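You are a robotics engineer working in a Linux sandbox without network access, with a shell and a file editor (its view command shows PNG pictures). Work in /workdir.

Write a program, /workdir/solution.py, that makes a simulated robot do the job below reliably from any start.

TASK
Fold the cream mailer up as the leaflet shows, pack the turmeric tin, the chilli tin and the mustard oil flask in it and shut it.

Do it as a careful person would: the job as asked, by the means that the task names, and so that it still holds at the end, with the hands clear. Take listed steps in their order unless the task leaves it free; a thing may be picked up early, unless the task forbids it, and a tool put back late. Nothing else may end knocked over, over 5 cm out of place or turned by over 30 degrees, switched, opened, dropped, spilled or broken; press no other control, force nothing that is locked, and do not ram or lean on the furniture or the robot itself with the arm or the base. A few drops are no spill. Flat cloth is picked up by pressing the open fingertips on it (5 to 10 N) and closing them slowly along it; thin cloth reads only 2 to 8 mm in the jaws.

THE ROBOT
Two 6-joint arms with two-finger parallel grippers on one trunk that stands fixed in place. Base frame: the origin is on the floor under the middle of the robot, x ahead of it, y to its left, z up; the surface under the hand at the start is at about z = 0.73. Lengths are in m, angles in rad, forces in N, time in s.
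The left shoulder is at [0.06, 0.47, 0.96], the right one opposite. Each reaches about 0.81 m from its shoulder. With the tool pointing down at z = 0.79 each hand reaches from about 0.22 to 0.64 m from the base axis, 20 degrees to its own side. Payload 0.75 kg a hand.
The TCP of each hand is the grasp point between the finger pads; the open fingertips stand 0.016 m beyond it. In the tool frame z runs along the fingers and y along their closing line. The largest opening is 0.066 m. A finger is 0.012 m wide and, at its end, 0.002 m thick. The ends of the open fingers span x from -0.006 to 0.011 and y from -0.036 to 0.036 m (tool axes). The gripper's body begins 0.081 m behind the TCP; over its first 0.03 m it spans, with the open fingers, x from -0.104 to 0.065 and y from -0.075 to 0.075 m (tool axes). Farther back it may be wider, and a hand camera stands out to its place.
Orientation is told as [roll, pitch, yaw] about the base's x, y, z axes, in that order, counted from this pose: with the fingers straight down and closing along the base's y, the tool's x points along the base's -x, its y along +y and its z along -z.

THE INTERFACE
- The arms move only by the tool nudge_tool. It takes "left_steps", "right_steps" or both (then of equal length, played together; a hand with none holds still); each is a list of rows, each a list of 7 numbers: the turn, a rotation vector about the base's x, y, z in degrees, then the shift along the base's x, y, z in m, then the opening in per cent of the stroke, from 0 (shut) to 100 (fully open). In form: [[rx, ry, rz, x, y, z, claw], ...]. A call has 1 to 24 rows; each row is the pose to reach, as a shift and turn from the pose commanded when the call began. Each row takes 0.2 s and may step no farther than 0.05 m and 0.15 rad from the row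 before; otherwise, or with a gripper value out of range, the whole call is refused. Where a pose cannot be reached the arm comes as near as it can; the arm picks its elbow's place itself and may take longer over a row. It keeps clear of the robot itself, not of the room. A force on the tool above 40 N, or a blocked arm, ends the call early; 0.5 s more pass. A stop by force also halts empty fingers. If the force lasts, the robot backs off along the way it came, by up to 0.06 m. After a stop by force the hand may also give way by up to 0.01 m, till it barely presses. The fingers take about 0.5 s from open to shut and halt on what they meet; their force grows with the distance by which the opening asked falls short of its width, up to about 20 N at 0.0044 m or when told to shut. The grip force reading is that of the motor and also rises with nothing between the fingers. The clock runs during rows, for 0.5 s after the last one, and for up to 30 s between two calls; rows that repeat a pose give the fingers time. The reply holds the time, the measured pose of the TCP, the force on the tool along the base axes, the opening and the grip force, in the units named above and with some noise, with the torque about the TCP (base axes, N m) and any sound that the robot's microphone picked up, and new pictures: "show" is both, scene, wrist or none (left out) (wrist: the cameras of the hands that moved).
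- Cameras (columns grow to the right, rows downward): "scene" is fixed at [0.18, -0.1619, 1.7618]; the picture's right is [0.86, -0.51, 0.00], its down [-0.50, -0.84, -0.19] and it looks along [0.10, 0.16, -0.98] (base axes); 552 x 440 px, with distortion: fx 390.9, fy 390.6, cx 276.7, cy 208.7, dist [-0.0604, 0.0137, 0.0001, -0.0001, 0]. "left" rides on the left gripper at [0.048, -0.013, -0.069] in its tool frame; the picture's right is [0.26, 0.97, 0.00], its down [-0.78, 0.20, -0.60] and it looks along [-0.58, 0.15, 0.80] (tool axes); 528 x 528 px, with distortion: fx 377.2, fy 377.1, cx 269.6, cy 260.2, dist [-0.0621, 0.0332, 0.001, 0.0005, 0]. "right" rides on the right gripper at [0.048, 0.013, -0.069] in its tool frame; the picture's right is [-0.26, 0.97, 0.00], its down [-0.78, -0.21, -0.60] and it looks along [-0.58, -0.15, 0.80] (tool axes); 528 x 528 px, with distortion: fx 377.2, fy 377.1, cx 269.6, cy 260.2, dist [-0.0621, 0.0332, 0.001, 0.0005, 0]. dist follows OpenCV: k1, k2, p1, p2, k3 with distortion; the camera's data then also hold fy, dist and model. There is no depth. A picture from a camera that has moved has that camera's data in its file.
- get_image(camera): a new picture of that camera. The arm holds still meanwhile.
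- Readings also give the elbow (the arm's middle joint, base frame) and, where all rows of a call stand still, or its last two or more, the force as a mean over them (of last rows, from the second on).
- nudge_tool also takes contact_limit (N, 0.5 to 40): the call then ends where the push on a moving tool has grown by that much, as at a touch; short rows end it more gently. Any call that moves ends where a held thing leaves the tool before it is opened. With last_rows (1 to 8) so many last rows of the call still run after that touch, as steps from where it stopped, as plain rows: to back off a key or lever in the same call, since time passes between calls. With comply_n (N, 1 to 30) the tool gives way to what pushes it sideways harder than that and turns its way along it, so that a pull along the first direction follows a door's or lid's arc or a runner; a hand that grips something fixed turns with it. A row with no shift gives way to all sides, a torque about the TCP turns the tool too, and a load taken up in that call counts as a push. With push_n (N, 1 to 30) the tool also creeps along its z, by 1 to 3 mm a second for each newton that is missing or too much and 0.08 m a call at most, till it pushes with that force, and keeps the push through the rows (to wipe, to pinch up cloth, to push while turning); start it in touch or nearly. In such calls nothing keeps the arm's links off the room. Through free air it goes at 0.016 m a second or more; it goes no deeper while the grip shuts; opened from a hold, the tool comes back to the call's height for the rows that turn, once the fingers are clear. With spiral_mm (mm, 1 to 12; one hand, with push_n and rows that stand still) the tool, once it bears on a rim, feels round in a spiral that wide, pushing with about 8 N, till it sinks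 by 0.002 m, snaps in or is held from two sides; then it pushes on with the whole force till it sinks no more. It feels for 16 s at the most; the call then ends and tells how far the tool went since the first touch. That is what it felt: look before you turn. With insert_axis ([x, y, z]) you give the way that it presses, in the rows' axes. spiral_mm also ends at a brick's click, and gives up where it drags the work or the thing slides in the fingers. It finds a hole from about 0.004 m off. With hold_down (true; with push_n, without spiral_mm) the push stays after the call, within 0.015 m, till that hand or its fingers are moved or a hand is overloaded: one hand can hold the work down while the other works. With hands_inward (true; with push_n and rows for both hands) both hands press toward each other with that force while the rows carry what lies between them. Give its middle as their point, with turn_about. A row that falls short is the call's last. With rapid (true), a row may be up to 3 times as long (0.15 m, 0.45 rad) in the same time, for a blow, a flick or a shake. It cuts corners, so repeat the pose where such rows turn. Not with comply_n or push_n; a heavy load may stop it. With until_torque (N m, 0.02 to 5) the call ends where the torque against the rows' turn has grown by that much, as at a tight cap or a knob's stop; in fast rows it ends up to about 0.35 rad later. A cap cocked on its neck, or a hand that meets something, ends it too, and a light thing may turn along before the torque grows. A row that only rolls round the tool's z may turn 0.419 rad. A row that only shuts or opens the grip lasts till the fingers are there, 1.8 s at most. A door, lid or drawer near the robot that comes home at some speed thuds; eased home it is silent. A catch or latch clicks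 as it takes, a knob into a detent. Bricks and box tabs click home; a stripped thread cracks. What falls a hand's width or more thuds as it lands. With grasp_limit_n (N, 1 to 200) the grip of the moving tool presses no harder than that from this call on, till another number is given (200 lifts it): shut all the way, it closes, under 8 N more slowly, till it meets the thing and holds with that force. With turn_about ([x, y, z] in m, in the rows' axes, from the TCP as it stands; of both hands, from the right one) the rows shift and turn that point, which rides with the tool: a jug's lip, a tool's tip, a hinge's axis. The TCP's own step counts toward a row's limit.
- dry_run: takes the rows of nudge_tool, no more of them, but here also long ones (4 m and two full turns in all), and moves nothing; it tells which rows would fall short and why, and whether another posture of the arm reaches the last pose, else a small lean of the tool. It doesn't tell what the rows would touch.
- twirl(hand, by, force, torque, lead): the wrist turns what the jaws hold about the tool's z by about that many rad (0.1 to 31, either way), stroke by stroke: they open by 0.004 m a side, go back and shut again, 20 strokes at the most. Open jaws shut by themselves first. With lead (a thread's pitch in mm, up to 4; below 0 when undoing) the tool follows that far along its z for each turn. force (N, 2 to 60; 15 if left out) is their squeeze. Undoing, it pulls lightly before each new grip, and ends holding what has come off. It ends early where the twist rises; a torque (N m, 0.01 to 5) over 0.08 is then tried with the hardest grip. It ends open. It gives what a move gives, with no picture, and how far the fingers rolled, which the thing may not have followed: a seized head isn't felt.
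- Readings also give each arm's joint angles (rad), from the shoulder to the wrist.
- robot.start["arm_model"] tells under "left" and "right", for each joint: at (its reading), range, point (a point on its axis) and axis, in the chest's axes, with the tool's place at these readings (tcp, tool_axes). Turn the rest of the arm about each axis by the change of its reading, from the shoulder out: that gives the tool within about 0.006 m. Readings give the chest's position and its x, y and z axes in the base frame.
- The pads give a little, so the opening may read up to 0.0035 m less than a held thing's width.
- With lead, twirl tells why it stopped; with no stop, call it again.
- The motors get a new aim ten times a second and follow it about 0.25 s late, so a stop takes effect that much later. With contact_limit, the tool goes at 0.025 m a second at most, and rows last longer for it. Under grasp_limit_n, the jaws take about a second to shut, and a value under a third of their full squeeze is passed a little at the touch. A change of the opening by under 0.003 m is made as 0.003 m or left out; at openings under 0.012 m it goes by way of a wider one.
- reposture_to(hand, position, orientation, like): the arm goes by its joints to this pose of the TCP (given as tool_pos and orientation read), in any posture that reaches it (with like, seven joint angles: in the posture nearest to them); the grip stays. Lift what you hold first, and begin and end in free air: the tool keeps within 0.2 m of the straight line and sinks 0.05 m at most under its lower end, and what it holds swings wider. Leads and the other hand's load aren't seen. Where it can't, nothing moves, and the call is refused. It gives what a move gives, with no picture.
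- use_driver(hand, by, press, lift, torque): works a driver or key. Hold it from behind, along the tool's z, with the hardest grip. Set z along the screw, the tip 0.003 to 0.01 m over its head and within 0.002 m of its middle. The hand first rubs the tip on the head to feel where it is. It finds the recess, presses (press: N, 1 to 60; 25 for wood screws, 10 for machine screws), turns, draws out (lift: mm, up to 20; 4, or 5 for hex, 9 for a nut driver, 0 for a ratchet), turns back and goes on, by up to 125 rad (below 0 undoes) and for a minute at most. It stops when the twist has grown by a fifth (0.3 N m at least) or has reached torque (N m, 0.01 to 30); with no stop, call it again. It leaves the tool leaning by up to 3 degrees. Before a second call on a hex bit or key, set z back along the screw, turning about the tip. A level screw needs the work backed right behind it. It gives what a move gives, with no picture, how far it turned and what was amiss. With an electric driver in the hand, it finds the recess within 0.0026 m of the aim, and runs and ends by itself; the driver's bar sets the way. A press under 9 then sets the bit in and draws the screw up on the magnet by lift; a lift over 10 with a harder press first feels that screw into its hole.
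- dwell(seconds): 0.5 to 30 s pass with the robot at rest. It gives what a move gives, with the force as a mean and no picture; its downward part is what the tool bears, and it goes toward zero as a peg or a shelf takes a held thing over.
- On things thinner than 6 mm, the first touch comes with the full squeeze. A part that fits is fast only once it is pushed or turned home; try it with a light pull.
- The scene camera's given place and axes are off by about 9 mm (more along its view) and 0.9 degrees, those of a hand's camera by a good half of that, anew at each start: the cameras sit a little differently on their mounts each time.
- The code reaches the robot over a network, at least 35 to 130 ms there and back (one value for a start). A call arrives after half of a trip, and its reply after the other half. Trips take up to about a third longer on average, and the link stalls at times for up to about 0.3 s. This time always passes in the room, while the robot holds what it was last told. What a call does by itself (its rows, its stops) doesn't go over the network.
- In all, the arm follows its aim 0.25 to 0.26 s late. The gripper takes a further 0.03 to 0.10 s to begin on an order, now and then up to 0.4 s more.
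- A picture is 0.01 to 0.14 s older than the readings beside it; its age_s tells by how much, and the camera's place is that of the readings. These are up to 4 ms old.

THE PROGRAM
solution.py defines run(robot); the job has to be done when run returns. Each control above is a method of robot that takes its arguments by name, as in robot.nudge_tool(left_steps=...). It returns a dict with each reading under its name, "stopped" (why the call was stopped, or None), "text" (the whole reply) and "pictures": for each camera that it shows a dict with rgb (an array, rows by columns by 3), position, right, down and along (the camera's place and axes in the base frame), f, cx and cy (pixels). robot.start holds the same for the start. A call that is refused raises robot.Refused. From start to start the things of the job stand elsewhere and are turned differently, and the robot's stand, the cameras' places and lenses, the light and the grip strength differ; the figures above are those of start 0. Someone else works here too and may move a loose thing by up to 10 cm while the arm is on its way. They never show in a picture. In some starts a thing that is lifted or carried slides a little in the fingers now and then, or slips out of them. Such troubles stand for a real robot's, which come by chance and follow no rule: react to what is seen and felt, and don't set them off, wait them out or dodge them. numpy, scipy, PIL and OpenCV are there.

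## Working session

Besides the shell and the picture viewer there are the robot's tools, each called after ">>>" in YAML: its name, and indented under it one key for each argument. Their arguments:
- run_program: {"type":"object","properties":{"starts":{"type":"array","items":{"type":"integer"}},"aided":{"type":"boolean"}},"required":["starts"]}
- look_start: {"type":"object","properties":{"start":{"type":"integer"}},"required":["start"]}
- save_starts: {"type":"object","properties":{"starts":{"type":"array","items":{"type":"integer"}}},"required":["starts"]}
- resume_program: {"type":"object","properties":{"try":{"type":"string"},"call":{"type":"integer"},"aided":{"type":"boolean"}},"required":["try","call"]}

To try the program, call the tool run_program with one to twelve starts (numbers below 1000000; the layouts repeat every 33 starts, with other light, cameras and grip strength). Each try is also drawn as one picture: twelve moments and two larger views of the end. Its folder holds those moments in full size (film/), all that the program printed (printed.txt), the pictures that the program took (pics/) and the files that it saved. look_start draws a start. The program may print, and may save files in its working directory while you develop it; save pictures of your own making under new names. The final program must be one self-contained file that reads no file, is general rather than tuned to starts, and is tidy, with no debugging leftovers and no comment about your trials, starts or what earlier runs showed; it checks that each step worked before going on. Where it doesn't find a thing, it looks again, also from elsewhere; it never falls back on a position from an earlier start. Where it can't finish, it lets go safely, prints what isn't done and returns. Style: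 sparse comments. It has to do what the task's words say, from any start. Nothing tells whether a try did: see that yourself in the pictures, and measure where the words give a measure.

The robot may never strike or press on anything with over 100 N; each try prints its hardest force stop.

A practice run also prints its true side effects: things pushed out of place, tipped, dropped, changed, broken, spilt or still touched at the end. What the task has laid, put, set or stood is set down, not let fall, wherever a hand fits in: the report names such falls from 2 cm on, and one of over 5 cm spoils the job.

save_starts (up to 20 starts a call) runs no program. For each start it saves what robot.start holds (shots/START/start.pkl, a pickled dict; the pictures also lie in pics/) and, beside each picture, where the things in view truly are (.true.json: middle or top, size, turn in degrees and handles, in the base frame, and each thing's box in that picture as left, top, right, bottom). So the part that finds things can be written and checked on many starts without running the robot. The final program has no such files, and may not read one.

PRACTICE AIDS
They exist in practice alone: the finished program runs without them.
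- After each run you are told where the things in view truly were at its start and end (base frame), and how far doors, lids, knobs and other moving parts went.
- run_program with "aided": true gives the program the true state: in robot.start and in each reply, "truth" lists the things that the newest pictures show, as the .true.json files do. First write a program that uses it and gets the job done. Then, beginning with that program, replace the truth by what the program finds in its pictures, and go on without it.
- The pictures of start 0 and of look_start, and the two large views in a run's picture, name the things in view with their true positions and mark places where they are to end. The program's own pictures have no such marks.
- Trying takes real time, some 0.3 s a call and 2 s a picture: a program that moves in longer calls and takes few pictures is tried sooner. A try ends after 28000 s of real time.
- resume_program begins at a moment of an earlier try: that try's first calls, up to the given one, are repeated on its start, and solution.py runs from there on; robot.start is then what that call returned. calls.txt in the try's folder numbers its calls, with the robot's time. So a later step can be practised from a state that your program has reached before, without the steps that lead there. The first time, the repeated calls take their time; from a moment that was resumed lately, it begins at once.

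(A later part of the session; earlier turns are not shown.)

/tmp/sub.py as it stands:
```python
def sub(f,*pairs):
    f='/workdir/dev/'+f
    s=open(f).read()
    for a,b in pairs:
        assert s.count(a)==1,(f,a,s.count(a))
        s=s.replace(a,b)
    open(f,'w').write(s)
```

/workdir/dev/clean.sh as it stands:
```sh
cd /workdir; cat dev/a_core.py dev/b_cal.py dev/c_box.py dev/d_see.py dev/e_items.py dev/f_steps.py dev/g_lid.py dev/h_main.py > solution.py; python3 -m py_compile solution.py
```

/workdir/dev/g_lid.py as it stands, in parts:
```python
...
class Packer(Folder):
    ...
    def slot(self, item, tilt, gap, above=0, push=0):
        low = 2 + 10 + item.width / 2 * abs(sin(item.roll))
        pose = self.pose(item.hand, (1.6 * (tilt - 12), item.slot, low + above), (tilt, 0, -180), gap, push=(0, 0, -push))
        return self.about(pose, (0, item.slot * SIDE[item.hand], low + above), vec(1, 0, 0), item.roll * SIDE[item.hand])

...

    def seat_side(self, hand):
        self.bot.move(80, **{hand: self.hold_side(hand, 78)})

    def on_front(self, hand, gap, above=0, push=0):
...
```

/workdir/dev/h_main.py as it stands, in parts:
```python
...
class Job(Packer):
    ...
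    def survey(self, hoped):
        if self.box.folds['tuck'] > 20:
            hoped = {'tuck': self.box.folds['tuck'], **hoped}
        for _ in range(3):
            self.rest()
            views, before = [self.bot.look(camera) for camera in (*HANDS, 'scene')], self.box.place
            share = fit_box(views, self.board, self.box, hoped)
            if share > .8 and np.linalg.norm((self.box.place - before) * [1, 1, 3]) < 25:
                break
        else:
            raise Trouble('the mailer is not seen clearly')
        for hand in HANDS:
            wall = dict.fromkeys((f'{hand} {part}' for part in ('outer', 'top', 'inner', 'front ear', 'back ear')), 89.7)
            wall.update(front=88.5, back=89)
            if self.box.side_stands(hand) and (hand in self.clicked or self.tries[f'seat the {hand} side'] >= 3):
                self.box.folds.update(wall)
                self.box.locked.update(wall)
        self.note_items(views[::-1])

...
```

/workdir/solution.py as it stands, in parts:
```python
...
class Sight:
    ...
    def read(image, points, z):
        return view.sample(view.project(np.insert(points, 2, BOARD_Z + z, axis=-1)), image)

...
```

```bash
cd /workdir; python3 - <<'E'
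exec(open('/tmp/sub.py').read())
sub('h_main.py',("(hand in self.clicked or self.tries[f'seat the {hand} side'] >= 3):","self.tries[f'seat the {hand} side'] >= (1 if hand in self.clicked else 3):"))
sub('g_lid.py',("""    def seat_side(self, hand):
""","""    def seat_side(self, hand):
        \"\"\"Press the tab of a rolled side wall all the way into its slot.\"\"\"
"""))
E
sh dev/clean.sh; python3 dev/unused.py; diff dev/good_090.py solution.py; python3 -c "
for n in (61207,61210,61213,61216,61219,61222,61225,61228,61231,61234,61237,61239): print(n%33,end=' ')"
```

```text
lines 1736 longest 141
697,698c697,698
<     def side_folds(self, hand):
<         return self.folds[f'{hand} outer'], self.folds[f'{hand} top'] + self.folds[f'{hand} inner']
---
>     def side_stands(self, hand):
>         return self.folds[f'{hand} outer'] > 77 and self.folds[f'{hand} top'] + self.folds[f'{hand} inner'] > 155
1282d1281
<         bot.heard = ''
1449a1449,1452
>     def seat_side(self, hand):
>         """Press the tab of a rolled side wall all the way into its slot."""
>         self.bot.move(80, **{hand: self.hold_side(hand, 78)})
> 
1542c1545
< TRIES = 5
---
> TRIES = 7
1574,1575c1577
<             outer, rolled = self.box.side_folds(hand)
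<             if outer > 77 and rolled > 155 and (hand in self.clicked or self.tries[f'roll the {hand} side'] >= 3):
---
>             if self.box.side_stands(hand) and self.tries[f'seat the {hand} side'] >= (1 if hand in self.clicked else 3):
1632,1633c1634,1637
<     def roll(self, hand):
<         self.roll_side(hand)
---
>     def latch(self, hand, action):
>         """Work on a side wall, and listen for its tab to click into the base."""
>         self.bot.heard = ''
>         action(hand)
1676c1680,1683
<         return Step(f'roll the {hand} side', lambda: self.roll(hand), {f'{hand} {part}': 90 for part in ('outer', 'top', 'inner')})
---
>         rolled = {f'{hand} {part}': 90 for part in ('outer', 'top', 'inner')}
>         if box.side_stands(hand) and self.tries[f'seat the {hand} side'] < self.tries[f'roll the {hand} side']:
>             return Step(f'seat the {hand} side', lambda: self.latch(hand, self.seat_side), rolled)
>         return Step(f'roll the {hand} side', lambda: self.latch(hand, self.roll_side), rolled)
1699c1706
<         self.effort = .85 + .15 * self.tries[step.name]
---
>         self.effort = min(.85 + .15 * self.tries[step.name], 1.6)
25 28 31 1 4 7 10 13 16 19 22 24 
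```

>>> run_program:
  starts: [61207,61210,61213,61216,61219,61222,61225,61228,61231,61234,61237,61239]

```text
start 61207: the program ran to its end; ended at 886 s after 356 calls; force stops 0; side effects: none; picture: runs/095_start61207/film.png
truly, at the start (base frame, m): cream mailer middle [0.348, -0.02, 0.743], turned -90.0 degrees; turmeric tin middle [0.336, 0.342, 0.755], turned 175.0 degrees; cream mailer inside top [0.352, -0.02, 0.744], turned -90.0 degrees; chilli tin middle [0.527, 0.176, 0.755], turned -114.0 degrees; mustard oil flask middle [0.332, -0.258, 0.752], turned 46.0 degrees; cream mailer right outer wall middle [0.348, -0.137, 0.743], turned to 0.0 degrees (shut 90.0, open 0.0); cream mailer left inner wall middle [0.348, 0.153, 0.743], turned to -0.0 degrees (shut 90.0, open 0.0); cream mailer right wall top middle [0.348, -0.165, 0.743], turned to -0.0 degrees (shut 90.0, open 0.0); cream mailer right front ear middle [0.273, -0.13, 0.743], turned to -0.0 degrees (shut 90.0, open 0.0); cream mailer left wall top middle [0.348, 0.125, 0.743], turned to -0.0 degrees (shut 90.0, open 0.0); cream mailer right back ear middle [0.423, -0.13, 0.743], turned to 0.0 degrees (shut 90.0, open 0.0); cream mailer right inner wall middle [0.348, -0.193, 0.743], turned to -0.0 degrees (shut 90.0, open 0.0); cream mailer front wall middle [0.271, -0.02, 0.743], turned to 0.0 degrees (shut 90.0, open 0.0); cream mailer left outer wall middle [0.348, 0.097, 0.743], turned to 0.0 degrees (shut 90.0, open 0.0); cream mailer back wall middle [0.425, -0.02, 0.743], turned to -0.0 degrees (shut 90.0, open 0.0); cream mailer left back ear middle [0.423, 0.091, 0.743], turned to 0.0 degrees (shut 90.0, open 0.0)
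truly, at the end (base frame, m): cream mailer right wall top middle [0.331, -0.106, 0.795], turned to 97.0 degrees (shut 90.0, open 0.0); cream mailer left wall top middle [0.327, 0.072, 0.795], turned to 96.6 degrees (shut 90.0, open 0.0); cream mailer right outer wall middle [0.332, -0.108, 0.769], turned to 89.5 degrees (shut 90.0, open 0.0); cream mailer right lid wing middle [0.33, -0.099, 0.774], turned to 92.1 degrees (shut 90.0, open 0.0); cream mailer right inner wall middle [0.331, -0.103, 0.769], turned to 82.2 degrees (shut 90.0, open 0.0); cream mailer left outer wall middle [0.327, 0.074, 0.769], turned to 89.5 degrees (shut 90.0, open 0.0); cream mailer left lid wing middle [0.326, 0.064, 0.774], turned to 93.1 degrees (shut 90.0, open 0.0); cream mailer left inner wall middle [0.327, 0.069, 0.769], turned to 82.6 degrees (shut 90.0, open 0.0); cream mailer lid middle [0.329, -0.017, 0.793], turned to 90.8 degrees (shut 90.0, open 0.0); cream mailer front wall middle [0.278, -0.019, 0.769], turned to 89.0 degrees (shut 90.0, open 0.0); cream mailer tuck flap middle [0.28, -0.018, 0.768], turned to 88.8 degrees (shut 90.0, open 0.0); cream mailer back wall middle [0.379, -0.016, 0.769], turned to 91.5 degrees (shut 90.0, open 0.0); blue styling board middle [0.413, -0.02, 0.736], turned -90.0 degrees; red towel middle [0.571, 0.478, 0.755], its own corners [[0.664, 0.406, 0.731], [0.557, 0.498, 0.731], [0.521, 0.412, 0.731], [0.651, 0.523, 0.731]], 21% lying open
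truly, parts that move: cream mailer right outer wall turns from 90 (shut) to 0 (open) degrees: 0 at the start, 0 to 90.5 on the way, 89.5 at the end; cream mailer left inner wall turns from 90 (shut) to 0 (open) degrees: -0 at the start, -0.8 to 107.4 on the way, 82.6 at the end; cream mailer right wall top turns from 90 (shut) to 0 (open) degrees: -0 at the start, -0 to 97.8 on the way, 97 at the end; cream mailer right front ear turns from 90 (shut) to 0 (open) degrees: -0 at the start, -27.7 to 160.9 on the way, 89.4 at the end; cream mailer left wall top turns from 90 (shut) to 0 (open) degrees: -0 at the start, -1.4 to 102.9 on the way, 96.6 at the end; cream mailer right back ear turns from 90 (shut) to 0 (open) degrees: 0 at the start, -1.2 to 167.6 on the way, 89.5 at the end; cream mailer right inner wall turns from 90 (shut) to 0 (open) degrees: -0 at the start, -0 to 105.9 on the way, 82.2 at the end; cream mailer front wall turns from 90 (shut) to 0 (open) degrees: 0 at the start, 0 to 149.8 on the way, 89 at the end
The mailer is folded, packed and shut.

start 61210: the program ran to its end; ended at 942 s after 377 calls; force stops 0; side effects: none; picture: runs/095_start61210/film.png
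truly, at the start (base frame, m): cream mailer middle [0.348, -0.07, 0.743], turned -90.0 degrees; turmeric tin middle [0.299, 0.2, 0.755], turned 178.0 degrees; cream mailer inside top [0.352, -0.07, 0.744], turned -90.0 degrees; chilli tin middle [0.465, 0.185, 0.755], turned -154.0 degrees; mustard oil flask middle [0.32, -0.296, 0.752], turned 10.0 degrees; cream mailer left wall top middle [0.348, 0.075, 0.743], turned to -0.0 degrees (shut 90.0, open 0.0); cream mailer left inner wall middle [0.348, 0.103, 0.743], turned to -0.0 degrees (shut 90.0, open 0.0); cream mailer left outer wall middle [0.348, 0.047, 0.743], turned to 0.0 degrees (shut 90.0, open 0.0); cream mailer left front ear middle [0.273, 0.04, 0.743], turned to -0.0 degrees (shut 90.0, open 0.0); cream mailer left back ear middle [0.423, 0.04, 0.743], turned to 0.0 degrees (shut 90.0, open 0.0); cream mailer right outer wall middle [0.348, -0.187, 0.743], turned to 0.0 degrees (shut 90.0, open 0.0); cream mailer right wall top middle [0.348, -0.215, 0.743], turned to -0.0 degrees (shut 90.0, open 0.0); cream mailer right inner wall middle [0.348, -0.243, 0.743], turned to -0.0 degrees (shut 90.0, open 0.0); cream mailer right back ear middle [0.423, -0.18, 0.743], turned to 0.0 degrees (shut 90.0, open 0.0); cream mailer right front ear middle [0.273, -0.18, 0.743], turned to -0.0 degrees (shut 90.0, open 0.0); cream mailer right lid wing middle [0.502, -0.172, 0.743], turned to 0.0 degrees (shut 90.0, open 0.0)
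truly, at the end (base frame, m): cream mailer right wall top middle [0.335, -0.108, 0.795], turned to 95.8 degrees (shut 90.0, open 0.0); cream mailer left wall top middle [0.331, 0.069, 0.795], turned to 96.6 degrees (shut 90.0, open 0.0); cream mailer right outer wall middle [0.335, -0.11, 0.769], turned to 89.5 degrees (shut 90.0, open 0.0); cream mailer right lid wing middle [0.334, -0.101, 0.774], turned to 92.3 degrees (shut 90.0, open 0.0); cream mailer left outer wall middle [0.331, 0.072, 0.769], turned to 89.5 degrees (shut 90.0, open 0.0); cream mailer left lid wing middle [0.33, 0.062, 0.774], turned to 93.2 degrees (shut 90.0, open 0.0); cream mailer right inner wall middle [0.335, -0.105, 0.769], turned to 83.4 degrees (shut 90.0, open 0.0); cream mailer left inner wall middle [0.331, 0.067, 0.769], turned to 82.6 degrees (shut 90.0, open 0.0); cream mailer lid middle [0.333, -0.019, 0.793], turned to 90.7 degrees (shut 90.0, open 0.0); cream mailer tuck flap middle [0.284, -0.02, 0.768], turned to 88.9 degrees (shut 90.0, open 0.0); cream mailer front wall middle [0.282, -0.021, 0.769], turned to 89.0 degrees (shut 90.0, open 0.0); cream mailer back wall middle [0.384, -0.018, 0.769], turned to 91.4 degrees (shut 90.0, open 0.0); blue styling board middle [0.413, -0.07, 0.736], turned -90.0 degrees; red towel middle [0.571, 0.428, 0.755], its own corners [[0.664, 0.356, 0.731], [0.557, 0.448, 0.731], [0.521, 0.362, 0.731], [0.652, 0.472, 0.731]], 21% lying open; mailer leaflet middle [0.748, -0.126, 0.863], turned -97.0 degrees
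truly, parts that move: cream mailer left wall top turns from 90 (shut) to 0 (open) degrees: -0 at the start, -1.4 to 103.3 on the way, 96.6 at the end; cream mailer left inner wall turns from 90 (shut) to 0 (open) degrees: -0 at the start, -0.1 to 108.2 on the way, 82.6 at the end; cream mailer left outer wall turns from 90 (shut) to 0 (open) degrees: 0 at the start, -1.5 to 90.5 on the way, 89.5 at the end; cream mailer left front ear turns from 90 (shut) to 0 (open) degrees: -0 at the start, -26.8 to 164.1 on the way, 89.4 at the end; cream mailer left back ear turns from 90 (shut) to 0 (open) degrees: 0 at the start, -8.3 to 168.1 on the way, 89.5 at the end; cream mailer right outer wall turns from 90 (shut) to 0 (open) degrees: 0 at the start, 0 to 90.9 on the way, 89.5 at the end; cream mailer right wall top turns from 90 (shut) to 0 (open) degrees: -0 at the start, -0.8 to 97.6 on the way, 95.8 at the end; cream mailer right inner wall turns from 90 (shut) to 0 (open) degrees: -0 at the start, -0.8 to 108.1 on the way, 83.4 at the end
The mailer is folded, packed and shut.

start 61213: the program ran to its end; ended at 849 s after 334 calls; force stops 0; side effects: none; picture: runs/095_start61213/film.png
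truly, at the start (base frame, m): cream mailer middle [0.351, -0.048, 0.743], turned -90.0 degrees; turmeric tin middle [0.339, 0.274, 0.755], turned 44.0 degrees; cream mailer inside top [0.355, -0.048, 0.744], turned -90.0 degrees; chilli tin middle [0.475, 0.281, 0.755], turned 11.0 degrees; mustard oil flask middle [0.496, -0.344, 0.752], turned -1.0 degrees; cream mailer right outer wall middle [0.351, -0.165, 0.743], turned to 0.0 degrees (shut 90.0, open 0.0); cream mailer right front ear middle [0.276, -0.159, 0.743], turned to -0.0 degrees (shut 90.0, open 0.0); cream mailer right wall top middle [0.351, -0.194, 0.743], turned to -0.0 degrees (shut 90.0, open 0.0); cream mailer front wall middle [0.274, -0.048, 0.743], turned to 0.0 degrees (shut 90.0, open 0.0); cream mailer right back ear middle [0.426, -0.159, 0.743], turned to 0.0 degrees (shut 90.0, open 0.0); cream mailer right inner wall middle [0.351, -0.221, 0.743], turned to -0.0 degrees (shut 90.0, open 0.0); cream mailer back wall middle [0.428, -0.048, 0.743], turned to -0.0 degrees (shut 90.0, open 0.0); cream mailer left inner wall middle [0.351, 0.125, 0.743], turned to -0.0 degrees (shut 90.0, open 0.0); blue styling board middle [0.416, -0.048, 0.736], turned -90.0 degrees; cream mailer left wall top middle [0.351, 0.097, 0.743], turned to -0.0 degrees (shut 90.0, open 0.0); cream mailer left outer wall middle [0.351, 0.069, 0.743], turned to 0.0 degrees (shut 90.0, open 0.0)
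truly, at the end (base frame, m): cream mailer left wall top middle [0.344, 0.076, 0.795], turned to 96.8 degrees (shut 90.0, open 0.0); cream mailer right wall top middle [0.353, -0.102, 0.795], turned to 95.2 degrees (shut 90.0, open 0.0); cream mailer left outer wall middle [0.344, 0.078, 0.769], turned to 89.5 degrees (shut 90.0, open 0.0); cream mailer left lid wing middle [0.343, 0.069, 0.774], turned to 92.2 degrees (shut 90.0, open 0.0); cream mailer right outer wall middle [0.353, -0.104, 0.769], turned to 89.5 degrees (shut 90.0, open 0.0); cream mailer right lid wing middle [0.352, -0.095, 0.774], turned to 92.4 degrees (shut 90.0, open 0.0); cream mailer left inner wall middle [0.344, 0.073, 0.769], turned to 82.4 degrees (shut 90.0, open 0.0); cream mailer right inner wall middle [0.353, -0.099, 0.769], turned to 84.0 degrees (shut 90.0, open 0.0); cream mailer lid middle [0.348, -0.013, 0.793], turned to 90.8 degrees (shut 90.0, open 0.0); cream mailer back wall middle [0.399, -0.011, 0.769], turned to 91.5 degrees (shut 90.0, open 0.0); cream mailer front wall middle [0.297, -0.016, 0.769], turned to 89.0 degrees (shut 90.0, open 0.0); cream mailer tuck flap middle [0.299, -0.016, 0.768], turned to 88.8 degrees (shut 90.0, open 0.0); blue styling board middle [0.416, -0.048, 0.736], turned -90.0 degrees; mailer leaflet middle [0.72, -0.056, 0.863], turned -90.0 degrees; red towel middle [0.571, 0.478, 0.755], its own corners [[0.664, 0.406, 0.731], [0.557, 0.498, 0.731], [0.521, 0.412, 0.731], [0.652, 0.522, 0.731]], 21% lying open
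truly, parts that move: cream mailer right outer wall turns from 90 (shut) to 0 (open) degrees: 0 at the start, 0 to 91.2 on the way, 89.5 at the end; cream mailer right front ear turns from 90 (shut) to 0 (open) degrees: -0 at the start, -27.4 to 162.5 on the way, 89.4 at the end; cream mailer right wall top turns from 90 (shut) to 0 (open) degrees: -0 at the start, -0 to 97.6 on the way, 95.2 at the end; cream mailer front wall turns from 90 (shut) to 0 (open) degrees: 0 at the start, 0 to 148.9 on the way, 89 at the end; cream mailer right back ear turns from 90 (shut) to 0 (open) degrees: 0 at the start, -1 to 166.1 on the way, 89.5 at the end; cream mailer right inner wall turns from 90 (shut) to 0 (open) degrees: -0 at the start, -0 to 107.2 on the way, 84 at the end; cream mailer back wall turns from 90 (shut) to 0 (open) degrees: -0 at the start, -0.1 to 143.9 on the way, 91.5 at the end; cream mailer left inner wall turns from 90 (shut) to 0 (open) degrees: -0 at the start, -0.8 to 107.3 on the way, 82.4 at the end
The mailer is folded, packed and shut.

start 61216: the program ran to its end; ended at 777 s after 308 calls; force stops 0; side effects: none; picture: runs/095_start61216/film.png
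truly, at the start (base frame, m): cream mailer middle [0.348, -0.02, 0.743], turned -90.0 degrees; turmeric tin middle [0.336, 0.246, 0.755], turned 111.0 degrees; cream mailer inside top [0.352, -0.02, 0.744], turned -90.0 degrees; chilli tin middle [0.528, 0.273, 0.755], turned -65.0 degrees; mustard oil flask middle [0.405, -0.39, 0.752], turned 63.0 degrees; cream mailer right back ear middle [0.423, -0.13, 0.743], turned to 0.0 degrees (shut 90.0, open 0.0); cream mailer right outer wall middle [0.348, -0.137, 0.743], turned to 0.0 degrees (shut 90.0, open 0.0); cream mailer right wall top middle [0.348, -0.165, 0.743], turned to -0.0 degrees (shut 90.0, open 0.0); cream mailer right inner wall middle [0.348, -0.193, 0.743], turned to -0.0 degrees (shut 90.0, open 0.0); cream mailer left inner wall middle [0.348, 0.153, 0.743], turned to -0.0 degrees (shut 90.0, open 0.0); cream mailer left wall top middle [0.348, 0.125, 0.743], turned to -0.0 degrees (shut 90.0, open 0.0); cream mailer right lid wing middle [0.502, -0.122, 0.743], turned to 0.0 degrees (shut 90.0, open 0.0); cream mailer left back ear middle [0.423, 0.09, 0.743], turned to 0.0 degrees (shut 90.0, open 0.0); cream mailer right front ear middle [0.273, -0.13, 0.743], turned to -0.0 degrees (shut 90.0, open 0.0); cream mailer back wall middle [0.425, -0.02, 0.743], turned to -0.0 degrees (shut 90.0, open 0.0); cream mailer left outer wall middle [0.348, 0.097, 0.743], turned to 0.0 degrees (shut 90.0, open 0.0)
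truly, at the end (base frame, m): cream mailer middle [0.326, -0.01, 0.743], turned -90.0 degrees; cream mailer left wall top middle [0.326, 0.078, 0.795], turned to 96.7 degrees (shut 90.0, open 0.0); cream mailer right wall top middle [0.325, -0.099, 0.795], turned to 96.3 degrees (shut 90.0, open 0.0); cream mailer left outer wall middle [0.326, 0.081, 0.769], turned to 89.5 degrees (shut 90.0, open 0.0); cream mailer left lid wing middle [0.325, 0.071, 0.774], turned to 93.1 degrees (shut 90.0, open 0.0); cream mailer right outer wall middle [0.325, -0.101, 0.769], turned to 89.5 degrees (shut 90.0, open 0.0); cream mailer right lid wing middle [0.324, -0.092, 0.774], turned to 91.4 degrees (shut 90.0, open 0.0); cream mailer left inner wall middle [0.326, 0.076, 0.769], turned to 82.5 degrees (shut 90.0, open 0.0); cream mailer right inner wall middle [0.325, -0.096, 0.769], turned to 82.9 degrees (shut 90.0, open 0.0); cream mailer lid middle [0.326, -0.01, 0.793], turned to 90.8 degrees (shut 90.0, open 0.0); cream mailer back wall middle [0.376, -0.011, 0.769], turned to 91.4 degrees (shut 90.0, open 0.0); cream mailer tuck flap middle [0.276, -0.01, 0.768], turned to 88.8 degrees (shut 90.0, open 0.0); cream mailer front wall middle [0.274, -0.01, 0.769], turned to 89.0 degrees (shut 90.0, open 0.0); blue styling board middle [0.413, -0.02, 0.736], turned -90.0 degrees; red towel middle [0.571, 0.478, 0.755], its own corners [[0.664, 0.406, 0.731], [0.557, 0.498, 0.731], [0.521, 0.412, 0.731], [0.652, 0.522, 0.731]], 21% lying open
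truly, parts that move: cream mailer right back ear turns from 90 (shut) to 0 (open) degrees: 0 at the start, -1 to 166.5 on the way, 89.5 at the end; cream mailer right outer wall turns from 90 (shut) to 0 (open) degrees: 0 at the start, 0 to 90.6 on the way, 89.5 at the end; cream mailer right wall top turns from 90 (shut) to 0 (open) degrees: -0 at the start, -0 to 97.5 on the way, 96.3 at the end; cream mailer right inner wall turns from 90 (shut) to 0 (open) degrees: -0 at the start, -0.7 to 107.5 on the way, 82.9 at the end; cream mailer left inner wall turns from 90 (shut) to 0 (open) degrees: -0 at the start, -0 to 107.5 on the way, 82.5 at the end; cream mailer left wall top turns from 90 (shut) to 0 (open) degrees: -0 at the start, -1.4 to 103 on the way, 96.7 at the end; cream mailer right lid wing turns from 90 (shut) to 0 (open) degrees: 0 at the start, -9.7 to 163.9 on the way, 91.4 at the end; cream mailer left back ear turns from 90 (shut) to 0 (open) degrees: 0 at the start, -8.2 to 166.9 on the way, 89.5 at the end
The mailer is folded, packed and shut.

start 61219: the program ran to its end; ended at 904 s after 361 calls; force stops 0; side effects: none; picture: runs/095_start61219/film.png
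truly, at the start (base frame, m): cream mailer middle [0.298, -0.07, 0.743], turned -90.0 degrees; turmeric tin middle [0.368, 0.266, 0.755], turned -14.0 degrees; cream mailer inside top [0.302, -0.07, 0.744], turned -90.0 degrees; chilli tin middle [0.484, 0.131, 0.755], turned 48.0 degrees; mustard oil flask middle [0.37, -0.327, 0.752], turned 7.0 degrees; cream mailer left wall top middle [0.298, 0.075, 0.743], turned to -0.0 degrees (shut 90.0, open 0.0); cream mailer left back ear middle [0.373, 0.04, 0.743], turned to 0.0 degrees (shut 90.0, open 0.0); cream mailer left inner wall middle [0.298, 0.103, 0.743], turned to -0.0 degrees (shut 90.0, open 0.0); cream mailer left outer wall middle [0.298, 0.047, 0.743], turned to 0.0 degrees (shut 90.0, open 0.0); cream mailer right outer wall middle [0.298, -0.187, 0.743], turned to 0.0 degrees (shut 90.0, open 0.0); cream mailer right back ear middle [0.373, -0.18, 0.743], turned to 0.0 degrees (shut 90.0, open 0.0); cream mailer back wall middle [0.375, -0.07, 0.743], turned to -0.0 degrees (shut 90.0, open 0.0); blue styling board middle [0.363, -0.07, 0.736], turned -90.0 degrees; cream mailer right wall top middle [0.298, -0.215, 0.743], turned to -0.0 degrees (shut 90.0, open 0.0); cream mailer left lid wing middle [0.452, 0.032, 0.743], turned to 0.0 degrees (shut 90.0, open 0.0); cream mailer left front ear middle [0.223, 0.04, 0.743], turned to -0.0 degrees (shut 90.0, open 0.0)
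truly, at the end (base frame, m): cream mailer right wall top middle [0.34, -0.112, 0.795], turned to 96.3 degrees (shut 90.0, open 0.0); cream mailer left wall top middle [0.335, 0.065, 0.795], turned to 96.7 degrees (shut 90.0, open 0.0); cream mailer right outer wall middle [0.34, -0.115, 0.769], turned to 89.5 degrees (shut 90.0, open 0.0); cream mailer right lid wing middle [0.339, -0.105, 0.774], turned to 93.6 degrees (shut 90.0, open 0.0); cream mailer right inner wall middle [0.34, -0.109, 0.769], turned to 82.9 degrees (shut 90.0, open 0.0); cream mailer left outer wall middle [0.335, 0.067, 0.769], turned to 89.5 degrees (shut 90.0, open 0.0); cream mailer left lid wing middle [0.335, 0.058, 0.774], turned to 93.1 degrees (shut 90.0, open 0.0); cream mailer left inner wall middle [0.335, 0.062, 0.769], turned to 82.5 degrees (shut 90.0, open 0.0); cream mailer lid middle [0.337, -0.024, 0.793], turned to 90.8 degrees (shut 90.0, open 0.0); blue styling board middle [0.363, -0.07, 0.736], turned -90.0 degrees; cream mailer front wall middle [0.286, -0.025, 0.769], turned to 89.0 degrees (shut 90.0, open 0.0); cream mailer tuck flap middle [0.288, -0.025, 0.768], turned to 88.8 degrees (shut 90.0, open 0.0); cream mailer back wall middle [0.388, -0.022, 0.769], turned to 91.5 degrees (shut 90.0, open 0.0); red towel middle [0.521, 0.428, 0.755], its own corners [[0.614, 0.356, 0.731], [0.507, 0.448, 0.731], [0.471, 0.362, 0.731], [0.602, 0.472, 0.731]], 21% lying open; mailer leaflet middle [0.692, -0.131, 0.863], turned -89.0 degrees
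truly, parts that move: cream mailer left wall top turns from 90 (shut) to 0 (open) degrees: -0 at the start, -1.5 to 102.9 on the way, 96.7 at the end; cream mailer left back ear turns from 90 (shut) to 0 (open) degrees: 0 at the start, -6.4 to 167.4 on the way, 89.4 at the end; cream mailer left inner wall turns from 90 (shut) to 0 (open) degrees: -0 at the start, -0.7 to 107.1 on the way, 82.5 at the end; cream mailer left outer wall turns from 90 (shut) to 0 (open) degrees: 0 at the start, -1.5 to 90.5 on the way, 89.5 at the end; cream mailer right outer wall turns from 90 (shut) to 0 (open) degrees: 0 at the start, -0.1 to 91 on the way, 89.5 at the end; cream mailer right back ear turns from 90 (shut) to 0 (open) degrees: 0 at the start, -1 to 172 on the way, 89.5 at the end; cream mailer back wall turns from 90 (shut) to 0 (open) degrees: -0 at the start, -0.1 to 143.4 on the way, 91.5 at the end; cream mailer right wall top turns from 90 (shut) to 0 (open) degrees: -0 at the start, -0 to 97.6 on the way, 96.3 at the end
pack the turmeric tin: the turmeric tin is not where it was
The mailer is folded, packed and shut.

start 61222: the program ran to its end; ended at 833 s after 327 calls; force stops 0; side effects: none; picture: runs/095_start61222/film.png
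truly, at the start (base frame, m): cream mailer middle [0.398, -0.02, 0.743], turned -90.0 degrees; turmeric tin middle [0.463, 0.267, 0.755], turned -93.0 degrees; cream mailer inside top [0.402, -0.02, 0.744], turned -90.0 degrees; chilli tin middle [0.616, 0.228, 0.755], turned 73.0 degrees; mustard oil flask middle [0.43, -0.362, 0.752], turned 120.0 degrees; cream mailer right inner wall middle [0.398, -0.193, 0.743], turned to -0.0 degrees (shut 90.0, open 0.0); cream mailer right wall top middle [0.398, -0.165, 0.743], turned to -0.0 degrees (shut 90.0, open 0.0); cream mailer right outer wall middle [0.398, -0.137, 0.743], turned to 0.0 degrees (shut 90.0, open 0.0); cream mailer right front ear middle [0.323, -0.13, 0.743], turned to -0.0 degrees (shut 90.0, open 0.0); cream mailer right back ear middle [0.473, -0.13, 0.743], turned to 0.0 degrees (shut 90.0, open 0.0); cream mailer front wall middle [0.321, -0.02, 0.743], turned to 0.0 degrees (shut 90.0, open 0.0); cream mailer right lid wing middle [0.552, -0.122, 0.743], turned to 0.0 degrees (shut 90.0, open 0.0); cream mailer back wall middle [0.475, -0.02, 0.743], turned to -0.0 degrees (shut 90.0, open 0.0); blue styling board middle [0.463, -0.02, 0.736], turned -90.0 degrees; cream mailer left front ear middle [0.323, 0.09, 0.743], turned to -0.0 degrees (shut 90.0, open 0.0); cream mailer left inner wall middle [0.398, 0.153, 0.743], turned to -0.0 degrees (shut 90.0, open 0.0)
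truly, at the end (base frame, m): cream mailer right wall top middle [0.332, -0.102, 0.795], turned to 89.3 degrees (shut 90.0, open 0.0); cream mailer left wall top middle [0.326, 0.076, 0.795], turned to 96.7 degrees (shut 90.0, open 0.0); cream mailer left outer wall middle [0.326, 0.078, 0.769], turned to 89.5 degrees (shut 90.0, open 0.0); cream mailer right outer wall middle [0.332, -0.104, 0.769], turned to 89.5 degrees (shut 90.0, open 0.0); cream mailer right lid wing middle [0.331, -0.095, 0.774], turned to 90.2 degrees (shut 90.0, open 0.0); cream mailer left lid wing middle [0.326, 0.068, 0.774], turned to 93.6 degrees (shut 90.0, open 0.0); cream mailer right inner wall middle [0.332, -0.099, 0.77], turned to 89.9 degrees (shut 90.0, open 0.0); cream mailer left inner wall middle [0.326, 0.073, 0.769], turned to 82.5 degrees (shut 90.0, open 0.0); cream mailer lid middle [0.329, -0.013, 0.793], turned to 90.8 degrees (shut 90.0, open 0.0); cream mailer back wall middle [0.38, -0.011, 0.769], turned to 91.4 degrees (shut 90.0, open 0.0); cream mailer front wall middle [0.278, -0.014, 0.769], turned to 89.0 degrees (shut 90.0, open 0.0); cream mailer tuck flap middle [0.28, -0.014, 0.768], turned to 88.7 degrees (shut 90.0, open 0.0); blue styling board middle [0.463, -0.02, 0.736], turned -90.0 degrees
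truly, parts that move: cream mailer right inner wall turns from 90 (shut) to 0 (open) degrees: -0 at the start, -0 to 108.4 on the way, 89.9 at the end; cream mailer right wall top turns from 90 (shut) to 0 (open) degrees: -0 at the start, -0 to 89.7 on the way, 89.3 at the end; cream mailer right outer wall turns from 90 (shut) to 0 (open) degrees: 0 at the start, 0 to 91 on the way, 89.5 at the end; cream mailer right front ear turns from 90 (shut) to 0 (open) degrees: -0 at the start, -22 to 161.2 on the way, 89.4 at the end; cream mailer right back ear turns from 90 (shut) to 0 (open) degrees: 0 at the start, -1 to 166.2 on the way, 89.4 at the end; cream mailer front wall turns from 90 (shut) to 0 (open) degrees: 0 at the start, 0 to 147 on the way, 89 at the end; cream mailer right lid wing turns from 90 (shut) to 0 (open) degrees: 0 at the start, -9.4 to 172 on the way, 90.2 at the end; cream mailer back wall turns from 90 (shut) to 0 (open) degrees: -0 at the start, -0 to 143.1 on the way, 91.4 at the end
fold the tuck flap: the right hand cannot reach its place
The mailer is folded, packed and shut.

start 61225: the program ran to its end; ended at 915 s after 369 calls; force stops 0; side effects: none; picture: runs/095_start61225/film.png
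truly, at the start (base frame, m): cream mailer middle [0.348, -0.02, 0.743], turned -90.0 degrees; turmeric tin middle [0.292, 0.27, 0.755], turned 110.0 degrees; cream mailer inside top [0.352, -0.02, 0.744], turned -90.0 degrees; chilli tin middle [0.451, 0.197, 0.755], turned -177.0 degrees; mustard oil flask middle [0.439, -0.2, 0.752], turned 11.0 degrees; cream mailer right outer wall middle [0.348, -0.137, 0.743], turned to 0.0 degrees (shut 90.0, open 0.0); cream mailer right wall top middle [0.348, -0.165, 0.743], turned to -0.0 degrees (shut 90.0, open 0.0); cream mailer right front ear middle [0.273, -0.13, 0.743], turned to -0.0 degrees (shut 90.0, open 0.0); cream mailer right inner wall middle [0.348, -0.193, 0.743], turned to -0.0 degrees (shut 90.0, open 0.0); cream mailer right back ear middle [0.423, -0.13, 0.743], turned to 0.0 degrees (shut 90.0, open 0.0); cream mailer front wall middle [0.271, -0.02, 0.743], turned to 0.0 degrees (shut 90.0, open 0.0); cream mailer back wall middle [0.425, -0.02, 0.743], turned to -0.0 degrees (shut 90.0, open 0.0); blue styling board middle [0.413, -0.02, 0.736], turned -90.0 degrees; cream mailer right lid wing middle [0.502, -0.122, 0.743], turned to 0.0 degrees (shut 90.0, open 0.0); cream mailer lid middle [0.501, -0.02, 0.743], turned to -0.0 degrees (shut 90.0, open 0.0); cream mailer left inner wall middle [0.348, 0.153, 0.743], turned to -0.0 degrees (shut 90.0, open 0.0)
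truly, at the end (base frame, m): cream mailer left wall top middle [0.339, 0.079, 0.795], turned to 96.7 degrees (shut 90.0, open 0.0); cream mailer right wall top middle [0.339, -0.098, 0.795], turned to 95.0 degrees (shut 90.0, open 0.0); cream mailer right outer wall middle [0.339, -0.1, 0.769], turned to 89.5 degrees (shut 90.0, open 0.0); cream mailer left outer wall middle [0.339, 0.082, 0.769], turned to 89.5 degrees (shut 90.0, open 0.0); cream mailer right lid wing middle [0.338, -0.091, 0.774], turned to 91.7 degrees (shut 90.0, open 0.0); cream mailer left lid wing middle [0.338, 0.072, 0.774], turned to 92.9 degrees (shut 90.0, open 0.0); cream mailer right inner wall middle [0.339, -0.095, 0.769], turned to 84.2 degrees (shut 90.0, open 0.0); cream mailer left inner wall middle [0.339, 0.077, 0.769], turned to 82.4 degrees (shut 90.0, open 0.0); cream mailer lid middle [0.339, -0.009, 0.793], turned to 90.8 degrees (shut 90.0, open 0.0); cream mailer back wall middle [0.39, -0.009, 0.769], turned to 91.5 degrees (shut 90.0, open 0.0); cream mailer front wall middle [0.288, -0.009, 0.769], turned to 89.0 degrees (shut 90.0, open 0.0); cream mailer tuck flap middle [0.29, -0.009, 0.768], turned to 88.8 degrees (shut 90.0, open 0.0); blue styling board middle [0.413, -0.02, 0.736], turned -90.0 degrees; red towel middle [0.571, 0.478, 0.755], its own corners [[0.664, 0.406, 0.731], [0.557, 0.498, 0.731], [0.521, 0.412, 0.731], [0.652, 0.522, 0.731]], 21% lying open
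truly, parts that move: cream mailer right outer wall turns from 90 (shut) to 0 (open) degrees: 0 at the start, 0 to 90.6 on the way, 89.5 at the end; cream mailer right wall top turns from 90 (shut) to 0 (open) degrees: -0 at the start, -0 to 97.4 on the way, 95 at the end; cream mailer right front ear turns from 90 (shut) to 0 (open) degrees: -0 at the start, -27.7 to 161.8 on the way, 89.4 at the end; cream mailer right inner wall turns from 90 (shut) to 0 (open) degrees: -0 at the start, -0 to 107.9 on the way, 84.2 at the end; cream mailer right back ear turns from 90 (shut) to 0 (open) degrees: 0 at the start, -1 to 166.5 on the way, 89.5 at the end; cream mailer front wall turns from 90 (shut) to 0 (open) degrees: 0 at the start, 0 to 149.9 on the way, 89 at the end; cream mailer back wall turns from 90 (shut) to 0 (open) degrees: -0 at the start, -0 to 143.4 on the way, 91.5 at the end; cream mailer right lid wing turns from 90 (shut) to 0 (open) degrees: 0 at the start, -9.6 to 172 on the way, 91.7 at the end
The mailer is folded, packed and shut.

start 61228: the program ran to its end; ended at 896 s after 356 calls; force stops 0; side effects: none; picture: runs/095_start61228/film.png
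truly, at the start (base frame, m): cream mailer middle [0.348, -0.12, 0.743], turned -90.0 degrees; turmeric tin middle [0.326, 0.19, 0.755], turned 124.0 degrees; cream mailer inside top [0.352, -0.12, 0.744], turned -90.0 degrees; chilli tin middle [0.552, 0.222, 0.755], turned -127.0 degrees; mustard oil flask middle [0.353, -0.387, 0.752], turned -80.0 degrees; cream mailer right outer wall middle [0.348, -0.237, 0.743], turned to 0.0 degrees (shut 90.0, open 0.0); cream mailer right wall top middle [0.348, -0.265, 0.743], turned to -0.0 degrees (shut 90.0, open 0.0); cream mailer left inner wall middle [0.348, 0.053, 0.743], turned to -0.0 degrees (shut 90.0, open 0.0); cream mailer right back ear middle [0.423, -0.23, 0.743], turned to 0.0 degrees (shut 90.0, open 0.0); cream mailer right inner wall middle [0.348, -0.293, 0.743], turned to -0.0 degrees (shut 90.0, open 0.0); cream mailer left wall top middle [0.348, 0.025, 0.743], turned to -0.0 degrees (shut 90.0, open 0.0); cream mailer right front ear middle [0.273, -0.23, 0.743], turned to -0.0 degrees (shut 90.0, open 0.0); cream mailer left outer wall middle [0.348, -0.003, 0.743], turned to 0.0 degrees (shut 90.0, open 0.0); cream mailer back wall middle [0.425, -0.12, 0.743], turned to -0.0 degrees (shut 90.0, open 0.0); blue styling board middle [0.413, -0.12, 0.736], turned -90.0 degrees; cream mailer front wall middle [0.271, -0.12, 0.743], turned to 0.0 degrees (shut 90.0, open 0.0)
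truly, at the end (base frame, m): cream mailer inside top [0.346, -0.018, 0.744], turned -88.0 degrees; cream mailer left wall top middle [0.339, 0.071, 0.795], turned to 96.6 degrees (shut 90.0, open 0.0); cream mailer right wall top middle [0.346, -0.106, 0.795], turned to 95.2 degrees (shut 90.0, open 0.0); cream mailer left outer wall middle [0.339, 0.073, 0.769], turned to 89.5 degrees (shut 90.0, open 0.0); cream mailer left lid wing middle [0.338, 0.064, 0.774], turned to 91.9 degrees (shut 90.0, open 0.0); cream mailer right outer wall middle [0.346, -0.109, 0.769], turned to 89.5 degrees (shut 90.0, open 0.0); cream mailer right lid wing middle [0.345, -0.099, 0.774], turned to 92.2 degrees (shut 90.0, open 0.0); cream mailer left inner wall middle [0.339, 0.068, 0.769], turned to 82.6 degrees (shut 90.0, open 0.0); cream mailer right inner wall middle [0.346, -0.104, 0.769], turned to 84.0 degrees (shut 90.0, open 0.0); blue styling board middle [0.413, -0.12, 0.736], turned -90.0 degrees; cream mailer lid middle [0.342, -0.018, 0.793], turned to 90.8 degrees (shut 90.0, open 0.0); cream mailer back wall middle [0.393, -0.016, 0.769], turned to 91.5 degrees (shut 90.0, open 0.0); cream mailer front wall middle [0.291, -0.02, 0.769], turned to 89.0 degrees (shut 90.0, open 0.0); cream mailer tuck flap middle [0.293, -0.02, 0.768], turned to 88.7 degrees (shut 90.0, open 0.0); red towel middle [0.571, 0.378, 0.755], its own corners [[0.664, 0.306, 0.731], [0.557, 0.398, 0.731], [0.521, 0.312, 0.731], [0.652, 0.422, 0.731]], 21% lying open; mailer leaflet middle [0.761, -0.098, 0.863], turned -88.0 degrees
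truly, parts that move: cream mailer right outer wall turns from 90 (shut) to 0 (open) degrees: 0 at the start, 0 to 90.7 on the way, 89.5 at the end; cream mailer right wall top turns from 90 (shut) to 0 (open) degrees: -0 at the start, -0.3 to 97.3 on the way, 95.2 at the end; cream mailer left inner wall turns from 90 (shut) to 0 (open) degrees: -0 at the start, -0.6 to 107.1 on the way, 82.6 at the end; cream mailer right back ear turns from 90 (shut) to 0 (open) degrees: 0 at the start, -1 to 166.2 on the way, 89.5 at the end; cream mailer right inner wall turns from 90 (shut) to 0 (open) degrees: -0 at the start, -0.8 to 108.3 on the way, 84 at the end; cream mailer left wall top turns from 90 (shut) to 0 (open) degrees: -0 at the start, -1.3 to 102.7 on the way, 96.6 at the end; cream mailer right front ear turns from 90 (shut) to 0 (open) degrees: -0 at the start, -27.7 to 161.5 on the way, 89.4 at the end; cream mailer left outer wall turns from 90 (shut) to 0 (open) degrees: 0 at the start, -1.4 to 90.5 on the way, 89.5 at the end
The mailer is folded, packed and shut.

start 61231: the program ran to its end; ended at 787 s after 308 calls; force stops 0; side effects: none; picture: runs/095_start61231/film.png
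truly, at the start (base frame, m): cream mailer middle [0.348, -0.02, 0.743], turned -90.0 degrees; turmeric tin middle [0.355, 0.231, 0.755], turned 172.0 degrees; cream mailer inside top [0.352, -0.02, 0.744], turned -90.0 degrees; chilli tin middle [0.569, 0.162, 0.755], turned 125.0 degrees; mustard oil flask middle [0.35, -0.264, 0.752], turned -26.0 degrees; cream mailer right back ear middle [0.423, -0.13, 0.743], turned to 0.0 degrees (shut 90.0, open 0.0); cream mailer right outer wall middle [0.348, -0.137, 0.743], turned to 0.0 degrees (shut 90.0, open 0.0); cream mailer right wall top middle [0.348, -0.165, 0.743], turned to -0.0 degrees (shut 90.0, open 0.0); cream mailer back wall middle [0.425, -0.02, 0.743], turned to -0.0 degrees (shut 90.0, open 0.0); cream mailer right inner wall middle [0.348, -0.193, 0.743], turned to -0.0 degrees (shut 90.0, open 0.0); cream mailer right lid wing middle [0.502, -0.122, 0.743], turned to 0.0 degrees (shut 90.0, open 0.0); blue styling board middle [0.413, -0.02, 0.736], turned -90.0 degrees; cream mailer right front ear middle [0.273, -0.13, 0.743], turned to -0.0 degrees (shut 90.0, open 0.0); cream mailer lid middle [0.501, -0.02, 0.743], turned to -0.0 degrees (shut 90.0, open 0.0); cream mailer front wall middle [0.271, -0.02, 0.743], turned to 0.0 degrees (shut 90.0, open 0.0); cream mailer tuck flap middle [0.574, -0.02, 0.743], turned to -0.0 degrees (shut 90.0, open 0.0)
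truly, at the end (base frame, m): cream mailer right wall top middle [0.329, -0.103, 0.795], turned to 96.4 degrees (shut 90.0, open 0.0); cream mailer left wall top middle [0.325, 0.075, 0.795], turned to 96.7 degrees (shut 90.0, open 0.0); cream mailer right outer wall middle [0.329, -0.105, 0.769], turned to 89.5 degrees (shut 90.0, open 0.0); cream mailer right lid wing middle [0.328, -0.095, 0.774], turned to 92.8 degrees (shut 90.0, open 0.0); cream mailer right inner wall middle [0.329, -0.1, 0.769], turned to 82.8 degrees (shut 90.0, open 0.0); cream mailer left outer wall middle [0.325, 0.077, 0.769], turned to 89.5 degrees (shut 90.0, open 0.0); cream mailer left lid wing middle [0.324, 0.068, 0.774], turned to 93.2 degrees (shut 90.0, open 0.0); cream mailer left inner wall middle [0.325, 0.072, 0.769], turned to 82.4 degrees (shut 90.0, open 0.0); cream mailer lid middle [0.327, -0.014, 0.793], turned to 90.8 degrees (shut 90.0, open 0.0); cream mailer front wall middle [0.276, -0.015, 0.769], turned to 89.0 degrees (shut 90.0, open 0.0); cream mailer tuck flap middle [0.278, -0.015, 0.768], turned to 88.8 degrees (shut 90.0, open 0.0); cream mailer back wall middle [0.377, -0.013, 0.769], turned to 91.5 degrees (shut 90.0, open 0.0); blue styling board middle [0.413, -0.02, 0.736], turned -90.0 degrees; red towel middle [0.571, 0.478, 0.755], its own corners [[0.664, 0.406, 0.731], [0.557, 0.498, 0.731], [0.521, 0.412, 0.731], [0.652, 0.522, 0.731]], 21% lying open
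truly, parts that move: cream mailer right back ear turns from 90 (shut) to 0 (open) degrees: 0 at the start, -1.1 to 168.1 on the way, 89.5 at the end; cream mailer right outer wall turns from 90 (shut) to 0 (open) degrees: 0 at the start, 0 to 91.1 on the way, 89.5 at the end; cream mailer right wall top turns from 90 (shut) to 0 (open) degrees: -0 at the start, -0 to 97.6 on the way, 96.4 at the end; cream mailer back wall turns from 90 (shut) to 0 (open) degrees: -0 at the start, -0 to 143.3 on the way, 91.5 at the end; cream mailer right inner wall turns from 90 (shut) to 0 (open) degrees: -0 at the start, -0 to 107.3 on the way, 82.8 at the end; cream mailer right lid wing turns from 90 (shut) to 0 (open) degrees: 0 at the start, -10.7 to 167.6 on the way, 92.8 at the end; cream mailer right front ear turns from 90 (shut) to 0 (open) degrees: -0 at the start, -25.2 to 162.5 on the way, 89.5 at the end; cream mailer lid turns from 90 (shut) to 0 (open) degrees: -0 at the start, -2 to 90.9 on the way, 90.8 at the end
The mailer is folded, packed and shut.

start 61234: the program ran to its end; ended at 838 s after 336 calls; force stops 0; side effects: none; picture: runs/095_start61234/film.png
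truly, at the start (base frame, m): cream mailer middle [0.348, -0.02, 0.743], turned -90.0 degrees; turmeric tin middle [0.327, 0.237, 0.755], turned 160.0 degrees; cream mailer inside top [0.352, -0.02, 0.744], turned -90.0 degrees; chilli tin middle [0.511, 0.304, 0.755], turned 81.0 degrees; mustard oil flask middle [0.349, -0.338, 0.752], turned -7.0 degrees; cream mailer left inner wall middle [0.348, 0.153, 0.743], turned to -0.0 degrees (shut 90.0, open 0.0); cream mailer left wall top middle [0.348, 0.125, 0.743], turned to -0.0 degrees (shut 90.0, open 0.0); cream mailer left outer wall middle [0.348, 0.097, 0.743], turned to 0.0 degrees (shut 90.0, open 0.0); cream mailer left back ear middle [0.423, 0.09, 0.743], turned to 0.0 degrees (shut 90.0, open 0.0); cream mailer left front ear middle [0.273, 0.09, 0.743], turned to -0.0 degrees (shut 90.0, open 0.0); cream mailer left lid wing middle [0.502, 0.082, 0.743], turned to 0.0 degrees (shut 90.0, open 0.0); cream mailer right front ear middle [0.273, -0.13, 0.743], turned to -0.0 degrees (shut 90.0, open 0.0); cream mailer front wall middle [0.271, -0.02, 0.743], turned to 0.0 degrees (shut 90.0, open 0.0); cream mailer right outer wall middle [0.348, -0.137, 0.743], turned to 0.0 degrees (shut 90.0, open 0.0); cream mailer right wall top middle [0.348, -0.165, 0.743], turned to -0.0 degrees (shut 90.0, open 0.0); cream mailer right inner wall middle [0.348, -0.193, 0.743], turned to -0.0 degrees (shut 90.0, open 0.0)
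truly, at the end (base frame, m): cream mailer middle [0.342, -0.015, 0.743], turned -89.0 degrees; cream mailer left wall top middle [0.34, 0.073, 0.795], turned to 95.9 degrees (shut 90.0, open 0.0); cream mailer right wall top middle [0.343, -0.104, 0.795], turned to 95.2 degrees (shut 90.0, open 0.0); cream mailer left outer wall middle [0.34, 0.076, 0.769], turned to 89.5 degrees (shut 90.0, open 0.0); cream mailer left lid wing middle [0.34, 0.066, 0.774], turned to 91.8 degrees (shut 90.0, open 0.0); cream mailer right outer wall middle [0.343, -0.106, 0.769], turned to 89.5 degrees (shut 90.0, open 0.0); cream mailer left inner wall middle [0.34, 0.07, 0.769], turned to 83.3 degrees (shut 90.0, open 0.0); cream mailer right lid wing middle [0.342, -0.097, 0.774], turned to 92.1 degrees (shut 90.0, open 0.0); cream mailer right inner wall middle [0.343, -0.101, 0.769], turned to 84.0 degrees (shut 90.0, open 0.0); cream mailer lid middle [0.342, -0.015, 0.793], turned to 90.9 degrees (shut 90.0, open 0.0); cream mailer back wall middle [0.392, -0.015, 0.769], turned to 91.5 degrees (shut 90.0, open 0.0); cream mailer front wall middle [0.29, -0.016, 0.769], turned to 89.0 degrees (shut 90.0, open 0.0); cream mailer tuck flap middle [0.292, -0.016, 0.768], turned to 88.7 degrees (shut 90.0, open 0.0); blue styling board middle [0.413, -0.02, 0.736], turned -90.0 degrees; mailer leaflet middle [0.734, 0.071, 0.863], turned -85.0 degrees; red towel middle [0.571, 0.478, 0.755], its own corners [[0.664, 0.406, 0.731], [0.557, 0.498, 0.731], [0.521, 0.412, 0.731], [0.652, 0.522, 0.731]], 21% lying open
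truly, parts that move: cream mailer left inner wall turns from 90 (shut) to 0 (open) degrees: -0 at the start, -0 to 107.7 on the way, 83.3 at the end; cream mailer left wall top turns from 90 (shut) to 0 (open) degrees: -0 at the start, -1.5 to 102.8 on the way, 95.9 at the end; cream mailer left outer wall turns from 90 (shut) to 0 (open) degrees: 0 at the start, -1.5 to 90.5 on the way, 89.5 at the end; cream mailer left back ear turns from 90 (shut) to 0 (open) degrees: 0 at the start, -6.5 to 165.4 on the way, 89.5 at the end; cream mailer left front ear turns from 90 (shut) to 0 (open) degrees: -0 at the start, -32.2 to 161.5 on the way, 89.4 at the end; cream mailer left lid wing turns from 90 (shut) to 0 (open) degrees: 0 at the start, 0 to 163.8 on the way, 91.8 at the end; cream mailer right front ear turns from 90 (shut) to 0 (open) degrees: -0 at the start, -32.2 to 160.2 on the way, 89.4 at the end; cream mailer front wall turns from 90 (shut) to 0 (open) degrees: 0 at the start, 0 to 151.1 on the way, 89 at the end
The mailer is folded, packed and shut.

start 61237: the program ran to its end; ended at 911 s after 379 calls; force stops 0; side effects: none; picture: runs/095_start61237/film.png
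truly, at the start (base frame, m): cream mailer middle [0.248, -0.02, 0.743], turned -90.0 degrees; turmeric tin middle [0.279, 0.313, 0.755], turned -20.0 degrees; cream mailer inside top [0.252, -0.02, 0.744], turned -90.0 degrees; chilli tin middle [0.448, 0.179, 0.755], turned 90.0 degrees; mustard oil flask middle [0.357, -0.21, 0.752], turned -162.0 degrees; cream mailer right back ear middle [0.323, -0.13, 0.743], turned to 0.0 degrees (shut 90.0, open 0.0); cream mailer right lid wing middle [0.402, -0.122, 0.743], turned to 0.0 degrees (shut 90.0, open 0.0); cream mailer back wall middle [0.325, -0.02, 0.743], turned to -0.0 degrees (shut 90.0, open 0.0); cream mailer right outer wall middle [0.248, -0.137, 0.743], turned to 0.0 degrees (shut 90.0, open 0.0); cream mailer left lid wing middle [0.402, 0.082, 0.743], turned to 0.0 degrees (shut 90.0, open 0.0); cream mailer right wall top middle [0.248, -0.165, 0.743], turned to -0.0 degrees (shut 90.0, open 0.0); cream mailer lid middle [0.401, -0.02, 0.743], turned to -0.0 degrees (shut 90.0, open 0.0); blue styling board middle [0.313, -0.02, 0.736], turned -90.0 degrees; cream mailer left back ear middle [0.323, 0.09, 0.743], turned to 0.0 degrees (shut 90.0, open 0.0); cream mailer right inner wall middle [0.248, -0.193, 0.743], turned to -0.0 degrees (shut 90.0, open 0.0); cream mailer left inner wall middle [0.248, 0.153, 0.743], turned to -0.0 degrees (shut 90.0, open 0.0)
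truly, at the end (base frame, m): cream mailer inside top [0.336, -0.019, 0.744], turned -86.0 degrees; cream mailer right wall top middle [0.338, -0.108, 0.795], turned to 96.1 degrees (shut 90.0, open 0.0); cream mailer left wall top middle [0.326, 0.069, 0.795], turned to 96.4 degrees (shut 90.0, open 0.0); cream mailer right outer wall middle [0.338, -0.11, 0.769], turned to 89.5 degrees (shut 90.0, open 0.0); cream mailer right lid wing middle [0.336, -0.101, 0.774], turned to 92.2 degrees (shut 90.0, open 0.0); cream mailer right inner wall middle [0.338, -0.105, 0.769], turned to 83.1 degrees (shut 90.0, open 0.0); cream mailer left outer wall middle [0.326, 0.071, 0.769], turned to 89.5 degrees (shut 90.0, open 0.0); cream mailer left lid wing middle [0.325, 0.062, 0.774], turned to 92.2 degrees (shut 90.0, open 0.0); cream mailer left inner wall middle [0.326, 0.066, 0.769], turned to 82.8 degrees (shut 90.0, open 0.0); cream mailer lid middle [0.332, -0.019, 0.793], turned to 90.6 degrees (shut 90.0, open 0.0); cream mailer tuck flap middle [0.282, -0.023, 0.768], turned to 88.9 degrees (shut 90.0, open 0.0); cream mailer front wall middle [0.28, -0.023, 0.769], turned to 89.0 degrees (shut 90.0, open 0.0); cream mailer back wall middle [0.382, -0.016, 0.769], turned to 91.4 degrees (shut 90.0, open 0.0); blue styling board middle [0.313, -0.02, 0.736], turned -90.0 degrees; mailer leaflet middle [0.659, 0.096, 0.863], turned -89.0 degrees; red towel middle [0.471, 0.478, 0.755], its own corners [[0.564, 0.406, 0.731], [0.457, 0.498, 0.731], [0.421, 0.412, 0.731], [0.552, 0.522, 0.731]], 21% lying open
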